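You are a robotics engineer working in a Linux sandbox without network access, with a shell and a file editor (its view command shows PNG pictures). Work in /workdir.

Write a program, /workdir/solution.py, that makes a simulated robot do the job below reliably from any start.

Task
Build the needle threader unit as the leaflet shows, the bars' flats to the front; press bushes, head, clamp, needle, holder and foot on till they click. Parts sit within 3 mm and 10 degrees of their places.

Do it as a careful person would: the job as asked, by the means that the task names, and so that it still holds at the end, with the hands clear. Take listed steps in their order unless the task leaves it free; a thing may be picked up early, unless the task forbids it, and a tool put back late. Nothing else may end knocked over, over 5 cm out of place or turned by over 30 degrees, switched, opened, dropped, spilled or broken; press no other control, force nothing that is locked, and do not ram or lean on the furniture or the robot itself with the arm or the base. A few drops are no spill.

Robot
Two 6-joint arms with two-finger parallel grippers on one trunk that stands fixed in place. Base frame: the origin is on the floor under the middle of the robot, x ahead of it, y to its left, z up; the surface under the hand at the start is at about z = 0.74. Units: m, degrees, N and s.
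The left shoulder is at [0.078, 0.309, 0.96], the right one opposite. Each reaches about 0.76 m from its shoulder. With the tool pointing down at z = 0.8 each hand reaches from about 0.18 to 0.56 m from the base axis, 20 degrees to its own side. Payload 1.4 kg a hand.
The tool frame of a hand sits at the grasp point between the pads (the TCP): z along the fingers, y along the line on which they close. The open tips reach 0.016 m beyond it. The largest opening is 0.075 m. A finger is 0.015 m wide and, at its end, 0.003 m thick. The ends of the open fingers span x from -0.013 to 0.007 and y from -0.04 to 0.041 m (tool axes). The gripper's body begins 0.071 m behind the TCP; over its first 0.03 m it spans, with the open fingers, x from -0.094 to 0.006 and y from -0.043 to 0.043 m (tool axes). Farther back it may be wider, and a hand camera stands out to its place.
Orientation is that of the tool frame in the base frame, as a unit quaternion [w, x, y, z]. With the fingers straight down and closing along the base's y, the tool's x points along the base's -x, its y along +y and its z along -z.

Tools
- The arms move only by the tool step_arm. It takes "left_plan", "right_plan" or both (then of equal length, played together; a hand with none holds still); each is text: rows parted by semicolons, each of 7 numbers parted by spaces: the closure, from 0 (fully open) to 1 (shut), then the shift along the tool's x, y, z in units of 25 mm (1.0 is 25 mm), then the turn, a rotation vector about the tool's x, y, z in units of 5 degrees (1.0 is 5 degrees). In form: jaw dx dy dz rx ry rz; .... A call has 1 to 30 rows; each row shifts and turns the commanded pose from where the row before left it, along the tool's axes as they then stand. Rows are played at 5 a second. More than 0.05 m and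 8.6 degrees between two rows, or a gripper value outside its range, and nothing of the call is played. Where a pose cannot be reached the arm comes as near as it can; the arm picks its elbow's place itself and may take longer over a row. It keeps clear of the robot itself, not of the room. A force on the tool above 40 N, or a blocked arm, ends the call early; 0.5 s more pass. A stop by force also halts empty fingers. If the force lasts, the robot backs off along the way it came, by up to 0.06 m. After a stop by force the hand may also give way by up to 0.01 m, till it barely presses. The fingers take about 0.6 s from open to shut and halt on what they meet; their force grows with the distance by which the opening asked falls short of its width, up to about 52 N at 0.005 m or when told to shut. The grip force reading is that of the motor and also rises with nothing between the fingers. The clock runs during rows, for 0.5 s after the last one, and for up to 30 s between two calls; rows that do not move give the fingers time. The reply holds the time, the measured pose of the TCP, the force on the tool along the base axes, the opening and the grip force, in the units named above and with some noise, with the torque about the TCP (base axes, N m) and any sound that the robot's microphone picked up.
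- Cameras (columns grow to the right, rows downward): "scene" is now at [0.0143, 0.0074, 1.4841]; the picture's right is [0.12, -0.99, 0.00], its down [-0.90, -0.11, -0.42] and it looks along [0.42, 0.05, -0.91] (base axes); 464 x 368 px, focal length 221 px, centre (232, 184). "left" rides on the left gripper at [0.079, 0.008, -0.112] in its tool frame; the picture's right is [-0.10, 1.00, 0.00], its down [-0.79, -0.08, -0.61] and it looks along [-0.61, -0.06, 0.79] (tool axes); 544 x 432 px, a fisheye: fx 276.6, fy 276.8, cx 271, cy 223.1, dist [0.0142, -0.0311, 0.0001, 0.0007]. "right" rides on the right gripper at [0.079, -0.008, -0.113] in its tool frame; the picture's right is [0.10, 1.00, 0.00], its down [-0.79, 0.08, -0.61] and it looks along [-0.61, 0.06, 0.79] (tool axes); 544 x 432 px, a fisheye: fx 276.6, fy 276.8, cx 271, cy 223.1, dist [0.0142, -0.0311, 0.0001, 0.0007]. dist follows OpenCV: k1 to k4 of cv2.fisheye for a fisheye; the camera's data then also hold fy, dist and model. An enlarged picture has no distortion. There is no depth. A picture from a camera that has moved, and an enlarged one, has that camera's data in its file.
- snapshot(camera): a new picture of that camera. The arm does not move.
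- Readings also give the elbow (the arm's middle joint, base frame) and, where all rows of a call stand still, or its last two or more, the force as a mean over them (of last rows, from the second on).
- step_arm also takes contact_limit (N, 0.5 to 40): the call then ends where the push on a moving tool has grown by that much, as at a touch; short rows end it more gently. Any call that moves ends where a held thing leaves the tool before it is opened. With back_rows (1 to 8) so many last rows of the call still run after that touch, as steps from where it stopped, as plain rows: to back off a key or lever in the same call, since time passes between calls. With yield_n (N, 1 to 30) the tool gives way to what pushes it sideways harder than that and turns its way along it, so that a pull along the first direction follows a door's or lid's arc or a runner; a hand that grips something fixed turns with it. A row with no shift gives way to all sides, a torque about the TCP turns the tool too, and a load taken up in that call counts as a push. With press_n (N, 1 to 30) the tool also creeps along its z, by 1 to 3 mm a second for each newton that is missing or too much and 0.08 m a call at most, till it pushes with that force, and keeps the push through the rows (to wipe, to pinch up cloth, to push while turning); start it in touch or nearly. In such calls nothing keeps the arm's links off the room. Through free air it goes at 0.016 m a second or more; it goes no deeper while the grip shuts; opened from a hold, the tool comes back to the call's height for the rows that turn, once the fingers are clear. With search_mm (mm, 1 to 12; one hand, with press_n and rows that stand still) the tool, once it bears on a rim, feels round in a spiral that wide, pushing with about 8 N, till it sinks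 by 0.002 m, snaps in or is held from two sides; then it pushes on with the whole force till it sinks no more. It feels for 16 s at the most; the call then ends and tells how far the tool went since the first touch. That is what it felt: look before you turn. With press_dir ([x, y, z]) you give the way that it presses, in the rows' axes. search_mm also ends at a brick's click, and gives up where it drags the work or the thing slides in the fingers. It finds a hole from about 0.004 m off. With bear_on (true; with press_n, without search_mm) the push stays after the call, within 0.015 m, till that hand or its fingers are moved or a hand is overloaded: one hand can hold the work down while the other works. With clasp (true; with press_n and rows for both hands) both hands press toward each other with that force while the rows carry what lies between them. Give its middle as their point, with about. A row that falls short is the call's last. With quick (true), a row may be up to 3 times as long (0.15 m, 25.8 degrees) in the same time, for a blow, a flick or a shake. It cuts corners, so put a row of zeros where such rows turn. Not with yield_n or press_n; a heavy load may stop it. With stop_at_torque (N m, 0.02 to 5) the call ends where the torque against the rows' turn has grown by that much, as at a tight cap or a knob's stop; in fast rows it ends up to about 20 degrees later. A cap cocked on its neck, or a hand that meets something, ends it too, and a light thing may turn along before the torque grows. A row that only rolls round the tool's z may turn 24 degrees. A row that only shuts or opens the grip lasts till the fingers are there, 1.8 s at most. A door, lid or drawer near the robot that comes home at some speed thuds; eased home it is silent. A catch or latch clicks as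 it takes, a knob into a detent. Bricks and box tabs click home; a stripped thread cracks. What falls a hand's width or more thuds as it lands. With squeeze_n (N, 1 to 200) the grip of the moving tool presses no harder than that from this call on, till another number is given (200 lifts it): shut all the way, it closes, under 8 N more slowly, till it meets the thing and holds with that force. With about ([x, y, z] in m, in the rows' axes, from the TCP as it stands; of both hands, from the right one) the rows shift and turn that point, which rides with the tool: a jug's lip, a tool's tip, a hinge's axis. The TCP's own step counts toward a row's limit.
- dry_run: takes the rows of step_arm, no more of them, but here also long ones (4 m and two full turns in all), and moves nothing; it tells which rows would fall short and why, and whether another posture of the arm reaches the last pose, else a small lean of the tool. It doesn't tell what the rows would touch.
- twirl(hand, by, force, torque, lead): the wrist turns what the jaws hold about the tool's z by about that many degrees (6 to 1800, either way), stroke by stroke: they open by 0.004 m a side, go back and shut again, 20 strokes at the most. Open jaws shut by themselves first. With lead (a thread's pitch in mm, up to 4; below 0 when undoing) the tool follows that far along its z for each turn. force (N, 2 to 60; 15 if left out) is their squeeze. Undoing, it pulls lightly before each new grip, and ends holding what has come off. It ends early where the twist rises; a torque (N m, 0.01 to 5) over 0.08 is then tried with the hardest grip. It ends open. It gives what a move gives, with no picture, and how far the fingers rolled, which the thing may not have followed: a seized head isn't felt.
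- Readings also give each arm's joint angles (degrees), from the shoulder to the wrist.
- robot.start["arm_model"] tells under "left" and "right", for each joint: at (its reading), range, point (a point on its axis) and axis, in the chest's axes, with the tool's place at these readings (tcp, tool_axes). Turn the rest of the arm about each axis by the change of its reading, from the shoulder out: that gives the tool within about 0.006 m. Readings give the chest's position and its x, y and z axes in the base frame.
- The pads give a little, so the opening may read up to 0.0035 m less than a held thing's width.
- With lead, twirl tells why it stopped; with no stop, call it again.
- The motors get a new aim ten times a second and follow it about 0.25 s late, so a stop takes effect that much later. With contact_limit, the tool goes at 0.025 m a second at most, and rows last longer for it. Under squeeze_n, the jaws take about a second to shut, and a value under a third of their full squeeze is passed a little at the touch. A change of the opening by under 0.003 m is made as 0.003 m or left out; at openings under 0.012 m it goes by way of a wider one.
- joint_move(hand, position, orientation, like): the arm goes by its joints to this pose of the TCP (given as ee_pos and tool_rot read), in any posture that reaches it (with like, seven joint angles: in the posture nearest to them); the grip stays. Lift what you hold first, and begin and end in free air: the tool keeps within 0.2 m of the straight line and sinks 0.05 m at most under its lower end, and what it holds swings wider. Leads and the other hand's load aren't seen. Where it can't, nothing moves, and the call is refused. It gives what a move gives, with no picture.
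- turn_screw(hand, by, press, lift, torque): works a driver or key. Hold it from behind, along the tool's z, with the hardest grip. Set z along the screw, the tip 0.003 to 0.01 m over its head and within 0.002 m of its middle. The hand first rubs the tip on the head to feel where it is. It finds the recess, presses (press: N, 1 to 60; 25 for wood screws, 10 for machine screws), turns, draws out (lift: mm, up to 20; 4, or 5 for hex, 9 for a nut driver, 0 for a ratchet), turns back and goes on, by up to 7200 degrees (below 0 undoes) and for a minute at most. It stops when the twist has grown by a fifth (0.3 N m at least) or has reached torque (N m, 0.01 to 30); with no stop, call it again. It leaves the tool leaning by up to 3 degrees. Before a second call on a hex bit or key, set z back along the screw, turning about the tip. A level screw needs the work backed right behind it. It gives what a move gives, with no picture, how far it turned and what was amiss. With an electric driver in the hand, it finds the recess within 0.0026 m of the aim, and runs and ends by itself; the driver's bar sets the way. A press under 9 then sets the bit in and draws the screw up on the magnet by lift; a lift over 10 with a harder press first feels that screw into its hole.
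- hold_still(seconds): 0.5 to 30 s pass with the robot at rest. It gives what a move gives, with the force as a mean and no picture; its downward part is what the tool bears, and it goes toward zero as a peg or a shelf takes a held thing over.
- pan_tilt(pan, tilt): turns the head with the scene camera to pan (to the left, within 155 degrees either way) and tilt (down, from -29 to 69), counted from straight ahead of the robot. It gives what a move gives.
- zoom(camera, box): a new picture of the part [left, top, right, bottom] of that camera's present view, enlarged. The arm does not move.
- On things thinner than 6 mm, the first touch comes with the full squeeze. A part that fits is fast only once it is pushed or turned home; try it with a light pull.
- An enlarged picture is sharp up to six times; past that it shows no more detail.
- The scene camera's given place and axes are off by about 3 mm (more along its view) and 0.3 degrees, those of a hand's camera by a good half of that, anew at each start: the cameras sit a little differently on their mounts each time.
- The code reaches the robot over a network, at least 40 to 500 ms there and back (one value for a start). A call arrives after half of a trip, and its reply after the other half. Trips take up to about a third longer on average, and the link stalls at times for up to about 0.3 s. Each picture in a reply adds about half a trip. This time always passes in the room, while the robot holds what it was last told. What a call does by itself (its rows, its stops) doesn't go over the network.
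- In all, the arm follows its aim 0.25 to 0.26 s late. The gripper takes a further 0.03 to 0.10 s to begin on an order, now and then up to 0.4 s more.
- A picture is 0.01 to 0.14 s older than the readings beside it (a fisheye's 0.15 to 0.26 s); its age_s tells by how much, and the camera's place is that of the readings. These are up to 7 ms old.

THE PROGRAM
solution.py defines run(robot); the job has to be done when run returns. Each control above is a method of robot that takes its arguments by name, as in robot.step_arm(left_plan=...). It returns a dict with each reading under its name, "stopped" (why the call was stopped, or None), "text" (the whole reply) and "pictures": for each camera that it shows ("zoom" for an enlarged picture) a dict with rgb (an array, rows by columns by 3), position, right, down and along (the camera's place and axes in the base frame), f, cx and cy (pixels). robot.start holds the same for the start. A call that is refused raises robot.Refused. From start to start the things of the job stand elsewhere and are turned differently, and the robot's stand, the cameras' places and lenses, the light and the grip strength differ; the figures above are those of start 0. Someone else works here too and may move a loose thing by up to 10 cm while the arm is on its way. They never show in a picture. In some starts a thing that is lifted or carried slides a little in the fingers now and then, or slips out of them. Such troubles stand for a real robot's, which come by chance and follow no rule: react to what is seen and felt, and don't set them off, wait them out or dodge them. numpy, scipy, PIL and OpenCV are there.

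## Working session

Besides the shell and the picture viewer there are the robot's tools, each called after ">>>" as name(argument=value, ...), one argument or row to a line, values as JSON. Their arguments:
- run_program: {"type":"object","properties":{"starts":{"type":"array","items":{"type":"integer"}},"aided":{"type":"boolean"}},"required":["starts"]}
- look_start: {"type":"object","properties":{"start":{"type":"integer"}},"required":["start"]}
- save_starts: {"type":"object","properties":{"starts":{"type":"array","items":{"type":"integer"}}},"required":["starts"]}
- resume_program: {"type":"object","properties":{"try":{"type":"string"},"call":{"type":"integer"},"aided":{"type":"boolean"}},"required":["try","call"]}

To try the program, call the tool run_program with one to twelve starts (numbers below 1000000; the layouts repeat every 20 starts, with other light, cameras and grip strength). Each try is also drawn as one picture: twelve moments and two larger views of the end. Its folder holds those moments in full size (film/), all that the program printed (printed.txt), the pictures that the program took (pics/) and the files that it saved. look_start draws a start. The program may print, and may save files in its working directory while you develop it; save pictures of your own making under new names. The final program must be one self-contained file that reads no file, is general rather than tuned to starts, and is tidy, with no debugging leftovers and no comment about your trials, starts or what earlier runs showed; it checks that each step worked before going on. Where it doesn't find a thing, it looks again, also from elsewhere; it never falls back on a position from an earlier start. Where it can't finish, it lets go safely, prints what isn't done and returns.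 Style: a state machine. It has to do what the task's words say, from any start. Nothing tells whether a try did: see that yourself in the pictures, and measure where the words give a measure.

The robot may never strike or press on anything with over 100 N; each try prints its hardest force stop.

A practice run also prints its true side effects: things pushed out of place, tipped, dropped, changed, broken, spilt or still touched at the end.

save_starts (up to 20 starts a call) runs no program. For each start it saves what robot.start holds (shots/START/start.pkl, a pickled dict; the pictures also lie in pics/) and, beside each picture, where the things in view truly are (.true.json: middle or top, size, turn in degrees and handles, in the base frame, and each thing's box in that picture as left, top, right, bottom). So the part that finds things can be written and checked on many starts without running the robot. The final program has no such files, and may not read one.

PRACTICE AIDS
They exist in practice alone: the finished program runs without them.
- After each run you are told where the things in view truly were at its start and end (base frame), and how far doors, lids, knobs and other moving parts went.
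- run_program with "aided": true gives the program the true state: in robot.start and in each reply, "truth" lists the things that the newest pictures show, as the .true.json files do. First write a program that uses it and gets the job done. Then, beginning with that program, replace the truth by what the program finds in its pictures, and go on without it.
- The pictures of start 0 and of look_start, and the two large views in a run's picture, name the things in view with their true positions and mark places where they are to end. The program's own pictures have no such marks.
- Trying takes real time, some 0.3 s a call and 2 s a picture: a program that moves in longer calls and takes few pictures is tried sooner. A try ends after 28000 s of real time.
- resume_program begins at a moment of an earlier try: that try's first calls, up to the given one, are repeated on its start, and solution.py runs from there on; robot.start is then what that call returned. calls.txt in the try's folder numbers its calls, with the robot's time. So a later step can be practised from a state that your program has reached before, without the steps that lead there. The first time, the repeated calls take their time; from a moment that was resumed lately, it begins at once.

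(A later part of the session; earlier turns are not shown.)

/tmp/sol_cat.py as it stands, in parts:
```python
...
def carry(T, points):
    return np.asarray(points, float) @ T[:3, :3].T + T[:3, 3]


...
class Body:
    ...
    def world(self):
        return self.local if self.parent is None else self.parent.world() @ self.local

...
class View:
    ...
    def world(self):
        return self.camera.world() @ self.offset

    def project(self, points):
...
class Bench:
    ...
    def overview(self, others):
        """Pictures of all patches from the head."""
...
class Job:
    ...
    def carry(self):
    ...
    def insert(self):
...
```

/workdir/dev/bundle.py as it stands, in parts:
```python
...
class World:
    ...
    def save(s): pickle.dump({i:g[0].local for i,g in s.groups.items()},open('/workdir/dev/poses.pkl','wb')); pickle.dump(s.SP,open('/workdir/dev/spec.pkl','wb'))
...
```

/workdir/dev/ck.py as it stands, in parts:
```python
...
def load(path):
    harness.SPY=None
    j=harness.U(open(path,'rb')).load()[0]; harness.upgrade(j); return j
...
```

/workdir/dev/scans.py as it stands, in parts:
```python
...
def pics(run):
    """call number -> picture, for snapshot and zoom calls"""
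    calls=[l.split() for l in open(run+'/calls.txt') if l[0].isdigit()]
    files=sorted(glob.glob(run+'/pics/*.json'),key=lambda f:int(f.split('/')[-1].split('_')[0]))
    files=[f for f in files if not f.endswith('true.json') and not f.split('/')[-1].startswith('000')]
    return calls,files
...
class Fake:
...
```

>>> run_program(
  starts=[470,476,473,463,479,208],
)

```text
start 470: the program ran to its end; ended at 151 s after 82 calls; force stops 0; side effects: none; picture: runs/049_start470/film.png
truly, at the start (base frame, m): threader shaft middle [0.52, 0.24, 0.812], turned -90.0 degrees; needle bar middle [0.521, -0.03, 0.818], turned -90.0 degrees; presser bar middle [0.521, -0.095, 0.835], turned -90.0 degrees; oil ring middle [0.45, -0.03, 0.764], turned -90.0 degrees; presser spring middle [0.45, -0.095, 0.778], turned -90.0 degrees; presser collar middle [0.45, -0.16, 0.765], turned -90.0 degrees; threader lever middle [0.45, 0.255, 0.766], turned -90.0 degrees; stop collar middle [0.45, 0.33, 0.765], turned -90.0 degrees; bronze bush middle [0.313, 0.177, 0.761], turned -65.0 degrees; bronze bush middle [0.295, 0.333, 0.761], turned 6.0 degrees; threader head middle [0.394, 0.236, 0.767], turned -90.0 degrees; needle clamp middle [0.39, -0.036, 0.77], turned -90.0 degrees; foot holder middle [0.388, -0.095, 0.771], turned -90.0 degrees; zigzag foot middle [0.385, -0.16, 0.765], turned -90.0 degrees; head frame middle [0.45, 0.105, 0.818], turned -90.0 degrees; threader parts board middle [0.425, 0.105, 0.758], turned -90.0 degrees
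truly, at the end (base frame, m): threader shaft middle [0.52, 0.24, 0.812], turned -90.0 degrees; needle bar middle [0.521, -0.03, 0.818], turned -90.0 degrees; presser bar middle [0.521, -0.095, 0.835], turned -90.0 degrees; oil ring middle [0.45, -0.03, 0.764], turned -90.0 degrees; presser spring middle [0.45, -0.095, 0.778], turned -90.0 degrees; presser collar middle [0.45, -0.16, 0.765], turned -90.0 degrees; return spring middle [0.52, 0.305, 0.772], turned -90.0 degrees; threader lever middle [0.45, 0.255, 0.766], turned -90.0 degrees; stop collar middle [0.45, 0.33, 0.765], turned -90.0 degrees; threader head middle [0.394, 0.236, 0.767], turned -90.0 degrees; needle clamp middle [0.39, -0.036, 0.77], turned -90.0 degrees; foot holder middle [0.388, -0.095, 0.771], turned -90.0 degrees; zigzag foot middle [0.385, -0.16, 0.765], turned -90.0 degrees

start 476: the program ran to its end; ended at 153 s after 81 calls; force stops 0; side effects: none; picture: runs/049_start476/film.png
truly, at the start (base frame, m): threader shaft middle [0.47, 0.09, 0.812], turned -90.0 degrees; needle bar middle [0.471, -0.18, 0.818], turned -90.0 degrees; presser bar middle [0.471, -0.245, 0.835], turned -90.0 degrees; oil ring middle [0.4, -0.18, 0.764], turned -90.0 degrees; presser spring middle [0.4, -0.245, 0.778], turned -90.0 degrees; presser collar middle [0.4, -0.31, 0.765], turned -90.0 degrees; return spring middle [0.47, 0.155, 0.772], turned -90.0 degrees; threader lever middle [0.4, 0.105, 0.766], turned -90.0 degrees; stop collar middle [0.4, 0.18, 0.765], turned -90.0 degrees; bronze bush middle [0.498, 0.019, 0.761], turned -63.0 degrees; bronze bush middle [0.291, -0.102, 0.761], turned -47.0 degrees; threader head middle [0.345, 0.086, 0.767], turned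 -90.0 degrees; needle clamp middle [0.34, -0.186, 0.77], turned -90.0 degrees; foot holder middle [0.338, -0.245, 0.771], turned -90.0 degrees; zigzag foot middle [0.335, -0.31, 0.765], turned -90.0 degrees; head frame middle [0.4, -0.045, 0.818], turned -90.0 degrees
truly, at the end (base frame, m): threader shaft middle [0.47, 0.09, 0.812], turned -90.0 degrees; needle bar middle [0.471, -0.18, 0.818], turned -90.0 degrees; presser bar middle [0.471, -0.245, 0.835], turned -90.0 degrees; oil ring middle [0.4, -0.18, 0.764], turned -90.0 degrees; presser spring middle [0.4, -0.245, 0.778], turned -90.0 degrees; presser collar middle [0.4, -0.31, 0.765], turned -90.0 degrees; return spring middle [0.47, 0.155, 0.772], turned -90.0 degrees; threader lever middle [0.4, 0.105, 0.766], turned -90.0 degrees; stop collar middle [0.4, 0.18, 0.765], turned -90.0 degrees; bronze bush middle [0.498, 0.019, 0.761], turned -63.0 degrees; bronze bush middle [0.291, -0.102, 0.761], turned -47.0 degrees; threader head middle [0.345, 0.086, 0.767], turned -90.0 degrees; needle clamp middle [0.34, -0.186, 0.77], turned -90.0 degrees; machine needle middle [0.28, -0.18, 0.772], turned -90.0 degrees; foot holder middle [0.338, -0.245, 0.771], turned -90.0 degrees; zigzag foot middle [0.335, -0.31, 0.765], turned -90.0 degrees

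start 473: the program ran to its end; ended at 180 s after 82 calls; force stops 0; side effects: none; picture: runs/049_start473/film.png
truly, at the start (base frame, m): threader shaft middle [0.42, 0.24, 0.812], turned -90.0 degrees; needle bar middle [0.421, -0.03, 0.818], turned -90.0 degrees; presser bar middle [0.421, -0.095, 0.835], turned -90.0 degrees; oil ring middle [0.35, -0.03, 0.764], turned -90.0 degrees; presser spring middle [0.35, -0.095, 0.778], turned -90.0 degrees; presser collar middle [0.35, -0.16, 0.765], turned -90.0 degrees; return spring middle [0.42, 0.305, 0.772], turned -90.0 degrees; threader lever middle [0.35, 0.255, 0.766], turned -90.0 degrees; stop collar middle [0.35, 0.33, 0.765], turned -90.0 degrees; bronze bush middle [0.507, 0.235, 0.748], turned -146.0 degrees; bronze bush middle [0.409, 0.003, 0.761], turned -22.0 degrees; threader head middle [0.295, 0.236, 0.767], turned -90.0 degrees; needle clamp middle [0.29, -0.036, 0.77], turned -90.0 degrees; foot holder middle [0.288, -0.095, 0.771], turned -90.0 degrees; zigzag foot middle [0.285, -0.16, 0.765], turned -90.0 degrees; head frame middle [0.35, 0.105, 0.818], turned -90.0 degrees
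truly, at the end (base frame, m): threader shaft middle [0.42, 0.24, 0.812], turned -90.0 degrees; needle bar middle [0.421, -0.03, 0.818], turned -90.0 degrees; presser bar middle [0.421, -0.095, 0.835], turned -90.0 degrees; oil ring middle [0.35, -0.03, 0.764], turned -90.0 degrees; presser spring middle [0.35, -0.095, 0.778], turned -90.0 degrees; presser collar middle [0.35, -0.16, 0.765], turned -90.0 degrees; return spring middle [0.42, 0.305, 0.772], turned -90.0 degrees; threader lever middle [0.35, 0.255, 0.766], turned -90.0 degrees; stop collar middle [0.35, 0.33, 0.765], turned -90.0 degrees; bronze bush middle [0.507, 0.235, 0.748], turned -146.0 degrees; bronze bush middle [0.409, 0.003, 0.761], turned -22.0 degrees; threader head middle [0.295, 0.236, 0.767], turned -90.0 degrees; needle clamp middle [0.29, -0.036, 0.77], turned -90.0 degrees; foot holder middle [0.288, -0.095, 0.771], turned -90.0 degrees; zigzag foot middle [0.285, -0.16, 0.765], turned -90.0 degrees

start 463: the program ran to its end; ended at 156 s after 81 calls; force stops 0; side effects: none; picture: runs/049_start463/film.png
truly, at the start (base frame, m): threader shaft middle [0.42, 0.09, 0.812], turned -90.0 degrees; needle bar middle [0.421, -0.18, 0.818], turned -90.0 degrees; presser bar middle [0.421, -0.245, 0.835], turned -90.0 degrees; oil ring middle [0.35, -0.18, 0.764], turned -90.0 degrees; presser spring middle [0.35, -0.245, 0.778], turned -90.0 degrees; presser collar middle [0.35, -0.31, 0.765], turned -90.0 degrees; return spring middle [0.42, 0.155, 0.772], turned -90.0 degrees; threader lever middle [0.35, 0.105, 0.766], turned -90.0 degrees; stop collar middle [0.35, 0.18, 0.765], turned -90.0 degrees; bronze bush middle [0.418, 0.056, 0.761],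 turned -30.0 degrees; bronze bush middle [0.458, 0.168, 0.761], turned -81.0 degrees; threader head middle [0.294, 0.086, 0.767], turned -90.0 degrees; needle clamp middle [0.29, -0.186, 0.77], turned -90.0 degrees; foot holder middle [0.288, -0.245, 0.771], turned -90.0 degrees; zigzag foot middle [0.285, -0.31, 0.765], turned -90.0 degrees; head frame middle [0.35, -0.045, 0.818], turned -90.0 degrees
truly, at the end (base frame, m): threader shaft middle [0.42, 0.09, 0.812], turned -90.0 degrees; needle bar middle [0.421, -0.18, 0.818], turned -90.0 degrees; presser bar middle [0.421, -0.245, 0.835], turned -90.0 degrees; oil ring middle [0.35, -0.18, 0.764], turned -90.0 degrees; presser spring middle [0.35, -0.245, 0.778], turned -90.0 degrees; presser collar middle [0.35, -0.31, 0.765], turned -90.0 degrees; return spring middle [0.42, 0.155, 0.772], turned -90.0 degrees; threader lever middle [0.35, 0.105, 0.766], turned -90.0 degrees; bronze bush middle [0.418, 0.056, 0.761], turned -30.0 degrees; bronze bush middle [0.458, 0.168, 0.761], turned -81.0 degrees; needle clamp middle [0.29, -0.186, 0.77], turned -90.0 degrees; machine needle middle [0.23, -0.18, 0.772], turned -90.0 degrees; foot holder middle [0.288, -0.245, 0.771], turned -90.0 degrees; zigzag foot middle [0.285, -0.31, 0.765], turned -90.0 degrees

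start 479: the program ran to its end; ended at 157 s after 71 calls; force stops 0; side effects: none; picture: runs/049_start479/film.png
truly, at the start (base frame, m): threader shaft middle [0.57, 0.29, 0.812], turned -90.0 degrees; needle bar middle [0.571, 0.02, 0.818], turned -90.0 degrees; presser bar middle [0.571, -0.045, 0.835], turned -90.0 degrees; oil ring middle [0.5, 0.02, 0.764], turned -90.0 degrees; presser spring middle [0.5, -0.045, 0.778], turned -90.0 degrees; presser collar middle [0.5, -0.11, 0.765], turned -90.0 degrees; threader lever middle [0.5, 0.305, 0.766], turned -90.0 degrees; stop collar middle [0.5, 0.38, 0.765], turned -90.0 degrees; bronze bush middle [0.617, 0.342, 0.761], turned -171.0 degrees; bronze bush middle [0.347, 0.312, 0.761], turned -14.0 degrees; threader head middle [0.444, 0.286, 0.767], turned -90.0 degrees; needle clamp middle [0.44, 0.014, 0.77], turned -90.0 degrees; foot holder middle [0.438, -0.045, 0.771], turned -90.0 degrees; zigzag foot middle [0.435, -0.11, 0.765], turned -90.0 degrees; head frame middle [0.5, 0.155, 0.818], turned -90.0 degrees; threader parts board middle [0.475, 0.155, 0.758], turned -90.0 degrees
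truly, at the end (base frame, m): threader shaft middle [0.57, 0.29, 0.812], turned -90.0 degrees; needle bar middle [0.571, 0.02, 0.818], turned -90.0 degrees; presser bar middle [0.571, -0.045, 0.835], turned -90.0 degrees; oil ring middle [0.5, 0.02, 0.764], turned -90.0 degrees; presser spring middle [0.5, -0.045, 0.778], turned -90.0 degrees; presser collar middle [0.5, -0.11, 0.765], turned -90.0 degrees; return spring middle [0.57, 0.355, 0.772], turned -90.0 degrees; threader lever middle [0.5, 0.305, 0.766], turned -90.0 degrees; stop collar middle [0.5, 0.38, 0.765], turned -90.0 degrees; bronze bush middle [0.617, 0.342, 0.761], turned -171.0 degrees; threader head middle [0.444, 0.286, 0.767], turned -90.0 degrees; needle clamp middle [0.44, 0.014, 0.77], turned -90.0 degrees; foot holder middle [0.438, -0.045, 0.771], turned -90.0 degrees; zigzag foot middle [0.435, -0.11, 0.765], turned -90.0 degrees

start 208: the program ran to its end; ended at 150 s after 81 calls; force stops 0; side effects: none; picture: runs/049_start208/film.png
truly, at the start (base frame, m): threader shaft middle [0.57, 0.14, 0.812], turned -90.0 degrees; needle bar middle [0.571, -0.13, 0.818], turned -90.0 degrees; presser bar middle [0.571, -0.195, 0.835], turned -90.0 degrees; oil ring middle [0.5, -0.13, 0.764], turned -90.0 degrees; presser spring middle [0.5, -0.195, 0.778], turned -90.0 degrees; presser collar middle [0.5, -0.26, 0.765], turned -90.0 degrees; return spring middle [0.57, 0.205, 0.772], turned -90.0 degrees; threader lever middle [0.5, 0.155, 0.766], turned -90.0 degrees; bronze bush middle [0.635, 0.248, 0.748], turned 91.0 degrees; bronze bush middle [0.394, 0.079, 0.761], turned -95.0 degrees; threader head middle [0.445, 0.136, 0.767], turned -90.0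 degrees; needle clamp middle [0.44, -0.136, 0.77], turned -90.0 degrees; foot holder middle [0.438, -0.195, 0.771], turned -90.0 degrees; zigzag foot middle [0.435, -0.26, 0.765], turned -90.0 degrees; head frame middle [0.5, 0.005, 0.818], turned -90.0 degrees; threader parts board middle [0.475, 0.005, 0.758], turned -90.0 degrees
truly, at the end (base frame, m): threader shaft middle [0.57, 0.14, 0.812], turned -90.0 degrees; needle bar middle [0.571, -0.13, 0.818], turned -90.0 degrees; presser bar middle [0.571, -0.195, 0.835], turned -90.0 degrees; oil ring middle [0.5, -0.13, 0.764], turned -90.0 degrees; presser spring middle [0.5, -0.195, 0.778], turned -90.0 degrees; presser collar middle [0.5, -0.26, 0.765], turned -90.0 degrees; return spring middle [0.57, 0.205, 0.772], turned -90.0 degrees; threader lever middle [0.5, 0.155, 0.766], turned -90.0 degrees; stop collar middle [0.5, 0.23, 0.765], turned -90.0 degrees; bronze bush middle [0.635, 0.248, 0.748], turned 91.0 degrees; threader head middle [0.445, 0.136, 0.767], turned -90.0 degrees; needle clamp middle [0.44, -0.136, 0.77], turned -90.0 degrees; machine needle middle [0.38, -0.13, 0.772], turned -90.0 degrees; foot holder middle [0.438, -0.195, 0.771], turned -90.0 degrees; zigzag foot middle [0.435, -0.26, 0.765], turned -90.0 degrees
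```

```bash
cd /workdir; for r in runs/049_*; do echo $r; grep -a "TOUCH\|Error" $r/log.txt | cut -c13-160; done
```

```text
runs/049_start208
TOUCH left 25 -33 [0.2 0.3 1.2] [0.1 0.4 1.3] [-0.3  0.3  6.7] cam [ 0.4 -0.1  5.4]
TOUCH left 40 -3 [ 1.  -0.   1.4] [ 1.1 -0.1  1.3] [-0.5 -0.5  5.9] cam [ 0.4 -0.1  5.4]
TOUCH right 25 35 [-2.   1.6  1.8] [-2.   1.6  1.8] [-0.9 -0.4  6. ] cam [-0.1 -1.5  2.2]
TOUCH right 40 35 [0.6 1.5 1.6] [0.6 1.6 1.6] [-0.1  0.5  5.4] cam [-0.1 -1.5  2.2]
runs/049_start463
TOUCH left 20 -48 [ 1.  -0.7  1.3] [ 0.9 -0.7  1.4] [-1.3  0.8  5.4] cam [0.3 1.  1.8]
TOUCH left 35 -48 [ 1.4 -1.3  1.4] [ 1.4 -1.3  1.4] [ 0.4 -1.2  5.7] cam [0.3 1.  1.8]
TOUCH right 20 41 [-0.4  0.5  1.6] [-0.4  0.4  1.6] [0.8 0.9 5.7] cam [ 1.4  0.4 -4.3]
TOUCH right 40 41 [1.2 1.3 1.7] [1.3 1.3 1.6] [0.1 0.9 5.5] cam [ 1.4  0.4 -4.3]
runs/049_start470
TOUCH left 20 -25 [2.3 1.5 3.6] [2.3 1.4 3.6] [-1.6  0.2  4.2] cam [ 1.7 -2.4  0.5]
TOUCH left 40 -10 [ 2.  -2.   2.8] [ 2.  -2.   2.8] [0.3 0.4 5.5] cam [ 1.7 -2.4  0.5]
TOUCH right 30 46 [1.2 2.9 1.9] [1.2 2.9 1.9] [0.  1.4 5.7] cam [ 0.3 -0.6 -1.2]
TOUCH right 40 46 [0.5 1.3 1.8] [0.4 1.2 1.9] [-1.4 -1.9  4. ] cam [ 0.3 -0.6 -1.2]
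runs/049_start473
TOUCH left 20 -32 [0.1 1.9 1.5] [0.1 1.9 1.5] [-0.7 -0.8  5.6] cam [-0.8 -0.1 -1.9]
TOUCH left 40 -2 [ 0.2 -0.5  1.5] [ 0.2 -0.5  1.5] [-0.4 -0.6  4.3] cam [-0.8 -0.1 -1.9]
TOUCH right 20 54 [ 0.8 -4.4  1.9] [ 0.7 -4.4  2. ] [-0.2 -0.1  5.6] cam [-0.9 -0.5  1.7]
TOUCH right 40 54 [-0.3  0.7  1.9] [-0.3  0.7  1.9] [-0.3  0.   4.5] cam [-0.9 -0.5  1.7]
runs/049_start476
TOUCH left 20 -44 [-0.7  1.   1.9] [-0.7  0.9  1.9] [-0.5  0.1  5.2] cam [-1.4  0.3  5.9]
TOUCH left 40 -14 [ 1.3 -1.6  1.6] [ 1.3 -1.6  1.6] [ 0.2 -0.5  5.6] cam [-1.4  0.3  5.9]
TOUCH right 20 37 [ 1.4 -0.1  1.7] [ 1.4 -0.1  1.8] [-1.5 -0.8  4.6] cam [ 1.3 -1.   1.3]
TOUCH right 40 37 [1.5 0.8 1.6] [1.5 0.7 1.6] [-0.6  0.3  4.6] cam [ 1.3 -1.   1.3]
runs/049_start479
TOUCH left 20 -17 [-0.1 -1.6  1.7] [-0.1 -1.6  1.7] [-1.3 -0.3  6.2] cam [ 1.4 -1.7 -0.9]
TOUCH left 40 -2 [ 1.6 -0.5  1.7] [ 1.5 -0.5  1.7] [ 0.8 -0.8  5.6] cam [ 1.4 -1.7 -0.9]
TOUCH skip right (20, 25, 30, 15)
TOUCH right 45 46 [ 1.9 -2.   1.8] [ 1.9 -2.   1.8] [-2.1 -3.   5.3] cam [ 0.3 -1.1 -1.1]
```

```bash
cd /workdir; python3 - <<'E'
import cv2,numpy as np,glob
rows=[]
for r in ('049_start470','049_start479','049_start476'):
    ims=[cv2.imread(f'runs/{r}/ov/{n:04d}.jpg')[::-1,::-1] for n in (8,11)]
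    rows.append(np.hstack([cv2.resize(ims[0][330:520,100:460],None,fx=2,fy=2,interpolation=cv2.INTER_CUBIC),cv2.resize(ims[1][330:520,180:400],None,fx=2,fy=2,interpolation=cv2.INTER_CUBIC)]))
cv2.imwrite('/tmp/a.png',np.vstack(rows))
E
```

```text
(no output)
```

View /tmp/a.png

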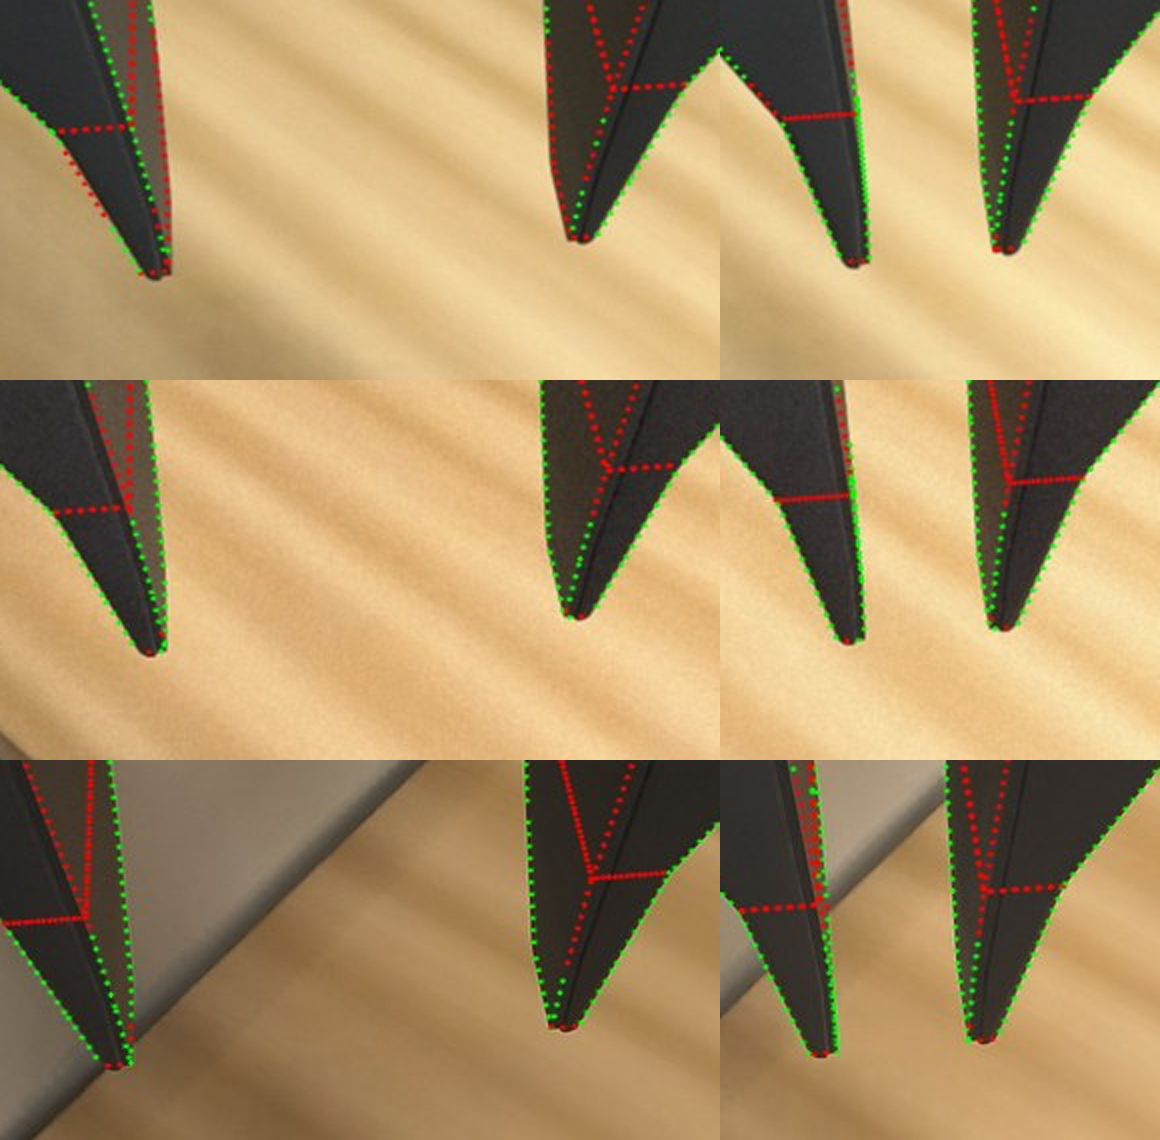

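```bash
cd /workdir; for p in needle head clamp holder; do echo "== $p"; python3 /tmp/fp.py "$p gap" | cut -c1-150 > /tmp/o.txt; grep -c '!' /tmp/o.txt; grep -v '!' /tmp/o.txt; done; echo == foot; python3 /tmp/fp.py foot | cut -c1-150
```

```text
== needle
32
431 1 left(-90, 20) INS off [-0.72 -0.17 1.93] tilt [-0.28 0.22] yaw -0.1 2.0@1 end 1.99
437 1 right(90, 20) INS off [ 0.67 -0.27 2.29] tilt [-0.36 0.04] yaw 0.3 2.3@1 end 2.27
== head
36
415 1 left(-90, 25) ENG off [ 0.25 -0.93 6.32] tilt [ 0.7 -1.53] yaw 0.3 5.7@10 4.5@12 2.5@12 3.5@3 end 4.19
== clamp
36
== holder
34
== foot
302 1 right(0, 45) INS off [-1.75 0.54 1.5 ] tilt [-0.31 -0.45] yaw 0.3 -0.7@11 -1.7@11 -1.7@11 1.3@3 end 0.97
304 1 left(0, 50) INS off [0.36 0.12 0.43] tilt [ 1.25 -0.63] yaw -0.1 -1.2@10 -2.1@11 -2.3@12 0.9@2 end 1.02
310 1 left(0, 40) ENG off [ 0.23 -0.26 4.08] tilt [ 1.05 -0.82] yaw -0.9 -0.6@8 -0.8@9 -0.9@12 1.4@3 end 0.73
312 1 right(0, 40) ENG off [-0.04 -0.39 3.74] tilt [0.39 0.85] yaw 0.5 0.5@9 0.1@10 -0.3@11 0.9@4 end 0.75
413 1 left(0, 16) INS off [-0.31 -0.09 0.79] tilt [-0.06 0.01] yaw -0.2 -0.3@10 -0.9@11 -1.2@13 -0.3@4 end -0.13
419 1 left(0, 35) INS off [ 0.13 -0.69 1.16] tilt [0.12 0.1 ] yaw 0.0 -0.8@9 -1.4@11 -1.6@11 0.2@3 end 0.58
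422 1 right(0, 45) INS off [-0.85 0.03 1.65] tilt [-0.22 -0.23] yaw -0.0 -1.1@11 -1.9@12 -2.0@10 0.6@3 end 0.69
425 1 right(0, 30) INS off [-0.76 0.96 2.14] tilt [-0.13 0.02] yaw 0.1 0.5@8 -0.5@10 -0.3@12 1.7@1 end 1.6
426 1 left(0, 30) INS off [ 0. -0.41 1.3 ] tilt [-0.3 0.34] yaw 0.3 0.0@9 -1.0@11 -0.9@13 0.8@3 end 0.96
460 1 right(0, 25) INS off [-0.1 0.82 1.33] tilt [-0.02 -0.29] yaw 0.0 0.7@8 -0.1@12 -0.4@12 0.7@4 end 0.8
461 1 left(0, 30) ENG off [-1.68 -1.76 3.6 ] tilt [ 0.84 -1.2 ] yaw -0.3 0.9@8 0.1@10 0.1@11 1.2@2 end 1.27
464 1 left(0, 45) ENG off [0.6 0.03 3.31] tilt [ 0.78 -0.26] yaw 0.4 -0.9@9 -1.2@11 -1.5@11 1.1@2 end 0.84
467 1 right(0, 35) INS off [-0.07 -0.66 1.53] tilt [-0.3 0.03] yaw -0.3 -0.9@9 -2.0@10 -1.6@12 0.8@4 end 0.8
468 1 right(0, 45) ENG off [ 0.41 -0.47 3.61] tilt [0.35 0.68] yaw 0.5 -0.8@11 -0.6@12 -1.2@10 0.7@3 end 0.63
468 2 right(0, 45) INS off [-1.72 -0.09 1.64] tilt [-0.23 0.01] yaw -0.2 -0.4@9 -1.5@9 -1.5@10 0.8@1 end 0.85
468 3 left(0, 50) INS off [-1.71 0.86 1.55] tilt [-0.39 0.11] yaw 0.1 -0.2@12 -1.1@14 -1.6@13 1.0@0 end 0.62
468 4 left(0, 50) INS off [-0.42 0.84 1.58] tilt [-0.17 0.16] yaw 0.0 -0.4@12 -1.5@13 -1.8@12 0.7@-0 end 0.78
301 1 left(0, 30) INS off [-0.38 0.69 1.73] tilt [-0.53 0.12] yaw -0.0 1.2@10 ! 0.0@12 0.5@2 end 0.42
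302 2 left(0, 35) INS off [ 0.01 -1.76 1.2 ] tilt [-0.52 0.22] yaw 0.1 0.9@9 ! -0.2@9 -0.1@-0 end -0.17
304 2 left(0, 35) INS off [-0.37 -0.75 0.77] tilt [-0.2 -0.32] yaw -0.1 -1.4@11 ! -2.7@12 -0.4@1 end -0.44
308 1 right(0, 45) INS off [-1.22 -0.1 1.87] tilt [-0.4 0.01] yaw 0.1 0.3@10 ! -0.5@13 0.3@2 end 0.29
309 1 right(0, 8) INS off [-0.84 -0.3 1.38] tilt [ 0.14 -0.19] yaw 0.0 0.8@8 -0.2@11 ! -0.7@12 0.3@3 end 0.25
310 2 left(0, 30) INS off [-1.39 -0.29 0.65] tilt [-2.62 -0.22] yaw -2.9 -0.8@10 ! -2.2@12 -0.2@0 end -0.28
311 1 left(0, 12) INS off [0.71 0.79 1.68] tilt [0.02 0.06] yaw 0.5 0.8@8 -0.1@12 ! -0.5@13 -0.1@4 end -0.14
312 2 right(0, 40) INS off [ 0.37 -1.08 0.77] tilt [-0.72 -0.12] yaw -0.1 -0.0@11 ! -1.3@10 -0.1@1 end -0.26
314 1 left(0, 25) INS off [ 0.03 -0.2 2.46] tilt [-0.21 0.04] yaw -0.1 1.9@8 ! 0.7@10 1.1@-1 end 1.13
316 1 right(0, 25) INS off [-0.34 -0.4 2.31] tilt [-0.21 -0.41] yaw -0.2 1.3@7 ! 0.1@13 0.6@4 end 0.57
317 1 right(0, 8) INS off [ 0. -0.71 2.21] tilt [ 0.01 -0.35] yaw -0.1 1.6@9 ! 0.3@10 0.7@5 end 0.69
413 2 left(0, 16) INS off [-0.3 0.1 0.69] tilt [-2.12 -0.35] yaw -2.0 0.4@9 ! -1.3@14 -0.6@2 end -0.65
415 1 right(0, 8) INS off [-0.3 0.48 1.98] tilt [-0.15 -0.58] yaw 0.1 0.7@8 -0.4@9 ! -0.9@12 0.2@4 end 0.21
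419 2 left(0, 30) INS off [-0.83 -0.14 0.64] tilt [-2.25 -0.3 ] yaw -0.1 -1.0@11 ! -2.1@13 -0.7@1 end -0.7
422 2 left(0, 35) INS off [-1.24 -0.18 0.69] tilt [-2.7 0.79] yaw -1.9 0.4@13 ! -0.2@11 -0.4@2 end -0.48
425 2 left(0, 35) INS off [-0.66 -0.32 0.68] tilt [-2.41 -0.52] yaw -1.4 -1.1@10 ! -2.5@12 -0.7@1 end -0.78
426 2 left(0, 25) INS off [ 1.26 -0.44 0.57] tilt [-2.1 -0.95] yaw 0.2 -0.3@9 ! -1.6@14 -0.7@1 end -0.66
429 1 right(0, 12) INS off [-0.41 0.32 2.15] tilt [-0.12 -0.25] yaw 0.0 1.0@8 0.4@11 ! -0.1@11 0.7@3 end 0.66
431 1 left(0, 8) INS off [-0.55 0.48 1.86] tilt [-0.12 0.08] yaw -0.1 1.1@8 0.5@11 ! -0.2@13 0.2@5 end 0.13
433 1 left(0, 16) INS off [0.16 0.73 1.16] tilt [0.13 0.23] yaw 0.2 0.4@7 -0.3@11 ! -0.9@12 -0.5@4 end -0.53
434 1 left(0, 25) INS off [-0.64 0.22 1.8 ] tilt [-0.22 0.16] yaw -0.1 0.6@11 ! -0.1@12 0.2@4 end 0.19
437 1 right(0, 8) INS off [-0.34 1.21 1.76] tilt [-0.3 -0.27] yaw -0.1 0.9@8 0.0@12 ! -0.5@12 -0.1@0 end -0.11
438 1 left(0, 50) INS off [-0.32 -1.24 1.69] tilt [-0.26 0.11] yaw -0.2 1.1@10 ! -0.0@11 0.4@-1 end 0.37
460 2 right(0, 30) INS off [-1.6 -0.19 0.49] tilt [-2.79 0.02] yaw 0.5 -0.0@9 ! -1.3@13 -0.9@0 end -0.94
461 2 left(0, 25) INS off [ 1.14 -0.19 0.56] tilt [-2.02 0.1 ] yaw -0.8 0.3@9 ! -0.9@11 -0.7@-2 end -0.66
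463 1 right(0, 12) INS off [ 0.02 -0.12 1.9 ] tilt [ 0.04 -0.21] yaw -0.2 0.7@8 0.1@12 ! -0.3@12 0.6@4 end 0.55
464 2 left(0, 35) INS off [-1.89 -0.39 0.42] tilt [-2.06 -0.04] yaw 0.6 -2.0@10 ! -2.9@12 -0.5@1 end -0.55
467 2 right(0, 40) INS off [-1.76 -0.68 0.58] tilt [-2.18 0.26] yaw -0.3 -2.2@9 ! -3.3@11 -0.9@1 end -0.97
468 5 left(0, 50) INS off [-2. -0.59 1.29] tilt [-0.47 0.22] yaw -0.1 -0.1@12 -1.2@12 ! -2.7@14 -1.4@2 end -1.55
470 1 left(0, 40) INS off [ 0.59 -0.01 1.36] tilt [-0.43 0.22] yaw 0.0 -0.8@11 ! -1.9@11 0.1@0 end 0.05
472 1 right(0, 40) INS off [-0.18 -0.11 1.01] tilt [-0.2 -0.36] yaw 0.0 0.2@8 ! -0.8@11 -0.2@-1 end -0.18
473 1 left(0, 12) INS off [-0.16 -0.17 1.39] tilt [-0.07 0.31] yaw 0.1 0.8@8 0.0@11 ! -0.4@12 0.1@3 end 0.06
475 1 right(0, 12) INS off [0.06 0.23 1.6 ] tilt [-0.06 -0.42] yaw -0.0 0.1@7 ! -0.9@13 0.1@4 end 0.02
476 1 right(0, 25) INS off [-0.14 -0.61 2.06] tilt [-0.34 -0.16] yaw 0.1 1.0@7 ! -0.3@11 0.4@1 end 0.37
```

```bash
cd /workdir; cat dev/scantest.py; cat dev/scans.py | head -50; cat dev/ck.py; ls runs/043_start479/ck | tr '\n' ' '; sed -n 290,300p runs/043_start479/calls.txt; ls runs/043_start479/pics | grep png | sed -n 95,135p | tr '\n' ' '
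```

```text
import sys; sys.path.insert(0,'/workdir/dev')
from scans import *
TR={}
for f in glob.glob('/workdir/runs/03[16]_*/pics/*.true.json')+glob.glob('/workdir/shots/*/pics/000_*.true.json'):
    no=int(re.search(r'(?:start|shots/)(\d+)',f).group(1))%20
    if '/000_' not in f: continue
    for t in json.load(open(f))['things']:
        if t['name']=='bronze bush':
            c=np.array(t['centre'])*1000; L=TR.setdefault(no,[])
            if all(np.linalg.norm(c-o[0])>5 for o in L): L.append((c,t.get('tilt',0)))
for run in sorted(sum((glob.glob('/workdir/runs/'+p+'*') for p in sys.argv[1:]),[])):
    try: ck,files=list(episodes(run))[0]
    except Exception as e: continue
    no=int(run.split('start')[1]); j=load(ck); b=j.bench; b.robot=Fake(files); part=j.part
    sh=[t for t in json.load(open(f'/workdir/shots/{no%20}/pics/000_scene.true.json'))['things'] if t['name']=='threader shaft'][0]
    off=b.board.local[:3,3]-np.r_[np.array(sh['centre'][:2])*1000-[70,135],753]
    views=b.overview([]); M=b.match; Q=[]
    def m(*a):
        q=M(*a); Q.append((round(q,2),carry(part.local,(0,0,8.5))-off,int(tilt(part.local)))); return q
    b.match=m; t0=time.time(); found=b.scan(part,views,[])
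    Q.sort(key=lambda q:-q[0]-0.08*(q[2]<10)); Q=[q for k,q in enumerate(Q) if all(np.linalg.norm(q[1]-p[1])>22 for p in Q[:k])]
    out=[]
    for q,p,t in Q[:4]:
        c,tt=min(TR[no%20],key=lambda o:np.linalg.norm(o[0]-p)); d=np.linalg.norm(c-p)
        if d<20: out.append(f'{q} OK' if d<6.5 and abs(t-(tt or 0))<25 else f'{q} BAD{(p-c).round()}{t}/{tt}')
        elif q>0.12: out.append(f'({q} {p[0]:.0f},{p[1]:.0f}/{t})')
    print(no,len(TR[no%20]),'%.0fs'%(time.time()-t0),*out,flush=True)
# replays head-camera searches offline: scans.py RUNGLOB [edges]
import sys,re; sys.path.insert(0,'/workdir/dev')
import ld
from ld import *
from ck import load
def pics(run):
    """call number -> picture, for snapshot and zoom calls"""
    calls=[l.split() for l in open(run+'/calls.txt') if l[0].isdigit()]
    files=sorted(glob.glob(run+'/pics/*.json'),key=lambda f:int(f.split('/')[-1].split('_')[0]))
    files=[f for f in files if not f.endswith('true.json') and not f.split('/')[-1].startswith('000')]
    return calls,files
def get(f):
    d=json.load(open(f)); d['rgb']=np.array(Image.open(f[:-5]+'.png').convert('RGB')); return d
class Fake:
    def __init__(s,files): s.files=list(files)
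    def pan_tilt(s,**k): pass
    def snapshot(s,camera): return dict(pictures={camera:get(s.files.pop(0))})
    def zoom(s,camera,box): return dict(pictures=dict(zoom=get(s.files.pop(0))))
def episodes(run):
    calls,files=pics(run)
    shots=[int(c[0]) for c in calls if c[3] in('snapshot','zoom')]
    assert len(shots)==len(files),(len(shots),len(files))
    pans=[int(c[0]) for c in calls if c[3]=='pan_tilt']
    for ck in sorted(glob.glob(run+'/ck/*search*')):
        n=int(ck.split('/')[-1][:4]); p=[x for x in pans if n<x<n+5]
        if p:
            k=shots.index(p[0]+1); yield ck,files[k:k+7]
if __name__=='__main__':
  for run in sorted(glob.glob('/workdir/runs/'+sys.argv[1]+'*')):
    for ck,files in list(episodes(run))[:int(sys.argv[2]) if len(sys.argv)>2 else 1]:
        j=load(ck); b=j.bench; b.robot=Fake(files); part=j.part
        for t in b.parts:
            if t.shape is part.shape and not t.done: t.known=False
        views=b.overview([])
        if 'edges' in sys.argv:
            out=[]
            for a,c,nrm in (((-174,-280),(-174,280),(1,0)),((120,-280),(120,280),(1,0)),((-160,-306),(110,-306),(0,1)),((-160,296),(110,296),(0,1))):
                offs=np.arange(-16,16.1,.5); prof=0;cnt=0
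                for v in views:
                    P=np.c_[np.linspace(a,c,80),np.full(80,.2)][:,None]+offs[:,None]*np.r_[nrm,0]
                    u=v.project(carry(b.board.local,P)); ok=v.contains(u,1).all(1)
                    if ok.any():
                        im=cv2.remap(v.image,(u[ok]-.5).astype(np.float32),None,cv2.INTER_LINEAR); prof=prof+((im[...,1]-im[...,0])/(im[...,1]+im[...,0]+1)).sum(0)
                g=np.abs(np.diff(prof)) if np.ndim(prof) else [0]; out.append(np.dot(a,nrm)+offs[np.argmax(g)]+.25)
            print(run[-3:],out); continue
        M=b.match; Q=[]
        def m(*a):
            q=M(*a); Q.append((round(q,2),part.local[:3,3].round().astype(int).tolist(),int(tilt(part.local)))); return q
        b.match=m; t0=time.time(); b.scan(part,views,[])
        Q.sort(reverse=True); Q=[q for k,q in enumerate(Q) if all(np.linalg.norm(np.subtract(q[1],p[1]))>22 for p in Q[:k])]
import sys; sys.path.insert(0,'/workdir/dev')
import ld, harness
from ld import *
def load(path):
    harness.SPY=None
    j=harness.U(open(path,'rb')).load()[0]; harness.upgrade(j); return j
def worst(sp,h,T,op,held=None):
    pieces=[('f',f.shape,T@pose((0,s*op/2,0))) for f,s in zip(h.fingers,(1,-1))]+[('palm',h.tool.shape,T)]+([('held',held.shape,T@held.local)] if held else [])
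    return min((round(float(bd.shape.gap(s,bk@pl,40))-(5 if n=='palm' else 0),1),n,bd.name) for n,s,pl in pieces for bd,bk in zip(sp.bodies,sp.frames))
0029_choose_.pkl 0029_search_rear_bush.pkl 0037_plan_rear_bush.pkl 0043_grasp_rear_bush.pkl 0051_carry_rear_bush.pkl 0055_align_rear_bush.pkl 0063_press_rear_bush.pkl 0070_choose_rear_bush.pkl 0070_plan_front_bush.pkl 0076_grasp_front_bush.pkl 0089_carry_front_bush.pkl 0092_align_front_bush.pkl 0109_press_front_bush.pkl 0116_choose_front_bush.pkl 0116_plan_presser_bar.pkl 0121_grasp_presser_bar.pkl 0133_carry_presser_bar.pkl 0136_align_presser_bar.pkl 0152_choose_presser_bar.pkl 0152_plan_needle_bar.pkl 0157_grasp_needle_bar.pkl 0164_carry_needle_bar.pkl 0167_align_needle_bar.pkl 0186_choose_needle_bar.pkl 0186_plan_shaft.pkl 0191_grasp_shaft.pkl 0201_carry_shaft.pkl 0204_align_shaft.pkl 0219_choose_shaft.pkl 0219_plan_presser_spring.pkl 0224_grasp_presser_spring.pkl 0239_carry_presser_spring.pkl 0242_align_presser_spring.pkl 0258_choose_presser_spring.pkl 0258_plan_return_spring.pkl 0263_grasp_return_spring.pkl 0271_carry_return_spring.pkl 0274_recover_return_spring.pkl 0275_plan_return_spring.pkl 0275_search_return_spring.pkl 0280_grasp_return_spring.pkl 0286_recover_return_spring.pkl 0289_search_return_spring.pkl 0298_plan_return_spring.pkl 0298_search_return_spring.pkl 0306_plan_return_spring.pkl 0306_search_return_spring.pkl 0322_plan_return_spring.pkl 0327_search_return_spring.pkl 0336_plan_return_spring.pkl 0336_search_return_spring.pkl 0344_plan_return_spring.pkl 0350_search_return_spring.pkl 0368_plan_return_spring.pkl 0373_search_return_spring.pkl 0383_plan_return_spring.pkl 0383_search_return_spring.pkl 0399_plan_return_spring.pkl 0404_search_return_spring.pkl 0422_plan_return_spring.pkl 0427_search_return_spring.pkl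 0445_plan_return_spring.pkl 0445_search_return_spring.pkl 0454_plan_return_spring.pkl 0454_search_return_spring.pkl 0470_plan_return_spring.pkl 0475_search_return_spring.pkl 0510_plan_return_spring.pkl 0518_search_return_spring.pkl 0536_plan_return_spring.pkl 290 607.4 s step_arm
291 608.7 s pan_tilt
292 609.0 s snapshot
293 609.4 s zoom
294 609.9 s zoom
295 610.4 s zoom
296 610.8 s zoom
297 611.2 s zoom
298 611.7 s zoom
299 638.0 s pan_tilt
300 638.3 s snapshot
354_zoom.png 355_zoom.png 356_zoom.png 357_zoom.png 358_zoom.png 359_zoom.png 361_left.png 362_zoom.png 363_zoom.png 364_zoom.png 365_zoom.png 366_zoom.png 367_zoom.png 372_left.png 373_zoom.png 376_scene.png 377_zoom.png 378_zoom.png 379_zoom.png 380_zoom.png 381_zoom.png 382_zoom.png 384_scene.png 385_zoom.png 386_zoom.png 387_zoom.png 388_zoom.png 389_zoom.png 390_zoom.png 395_left.png 396_zoom.png 400_scene.png 401_zoom.png 402_zoom.png 403_zoom.png 404_zoom.png 405_zoom.png 406_zoom.png 408_left.png 409_zoom.png 410_zoom.png 
```

```bash
cd /workdir; cat > /tmp/t1.py <<'E'
import sys; sys.path.insert(0,'/workdir/dev')
from scans import *
run='/workdir/runs/043_start479'
calls,files=pics(run)
shots=[int(c[0]) for c in calls if c[3] in('snapshot','zoom')]
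k=shots.index(292)
j=load(run+'/ck/0289_search_return_spring.pkl'); b=j.bench; b.robot=Fake(files[k:k+7])
views=b.overview([])
v=views[1]
# rectified view of the base top
g=np.mgrid[70:-70:-0.25,90:-90:-0.25].transpose(1,2,0); P=np.concatenate([g,np.full(g.shape[:2]+(1,),14.)],2)
u=v.project(carry(b.frame.world(),P)); im=cv2.remap(v.rgb,(u-.5).astype(np.float32),None,cv2.INTER_CUBIC)
for x in range(-60,61,10): cv2.putText(im,str(x),(2,int((70-x)*4)+4),0,0.35,(255,0,255))
for y in range(-80,81,10): cv2.putText(im,str(y),(int((90-y)*4)-8,550),0,0.35,(255,0,255))
out=np.zeros((560,720+544,3),np.uint8); out[:,:720]=im; out[:v.rgb.shape[0],720:720+v.rgb.shape[1]]=v.rgb[:560,:544]
Image.fromarray(out).save('/tmp/a.png')
E
python3 /tmp/t1.py
```

```text
(no output)
```

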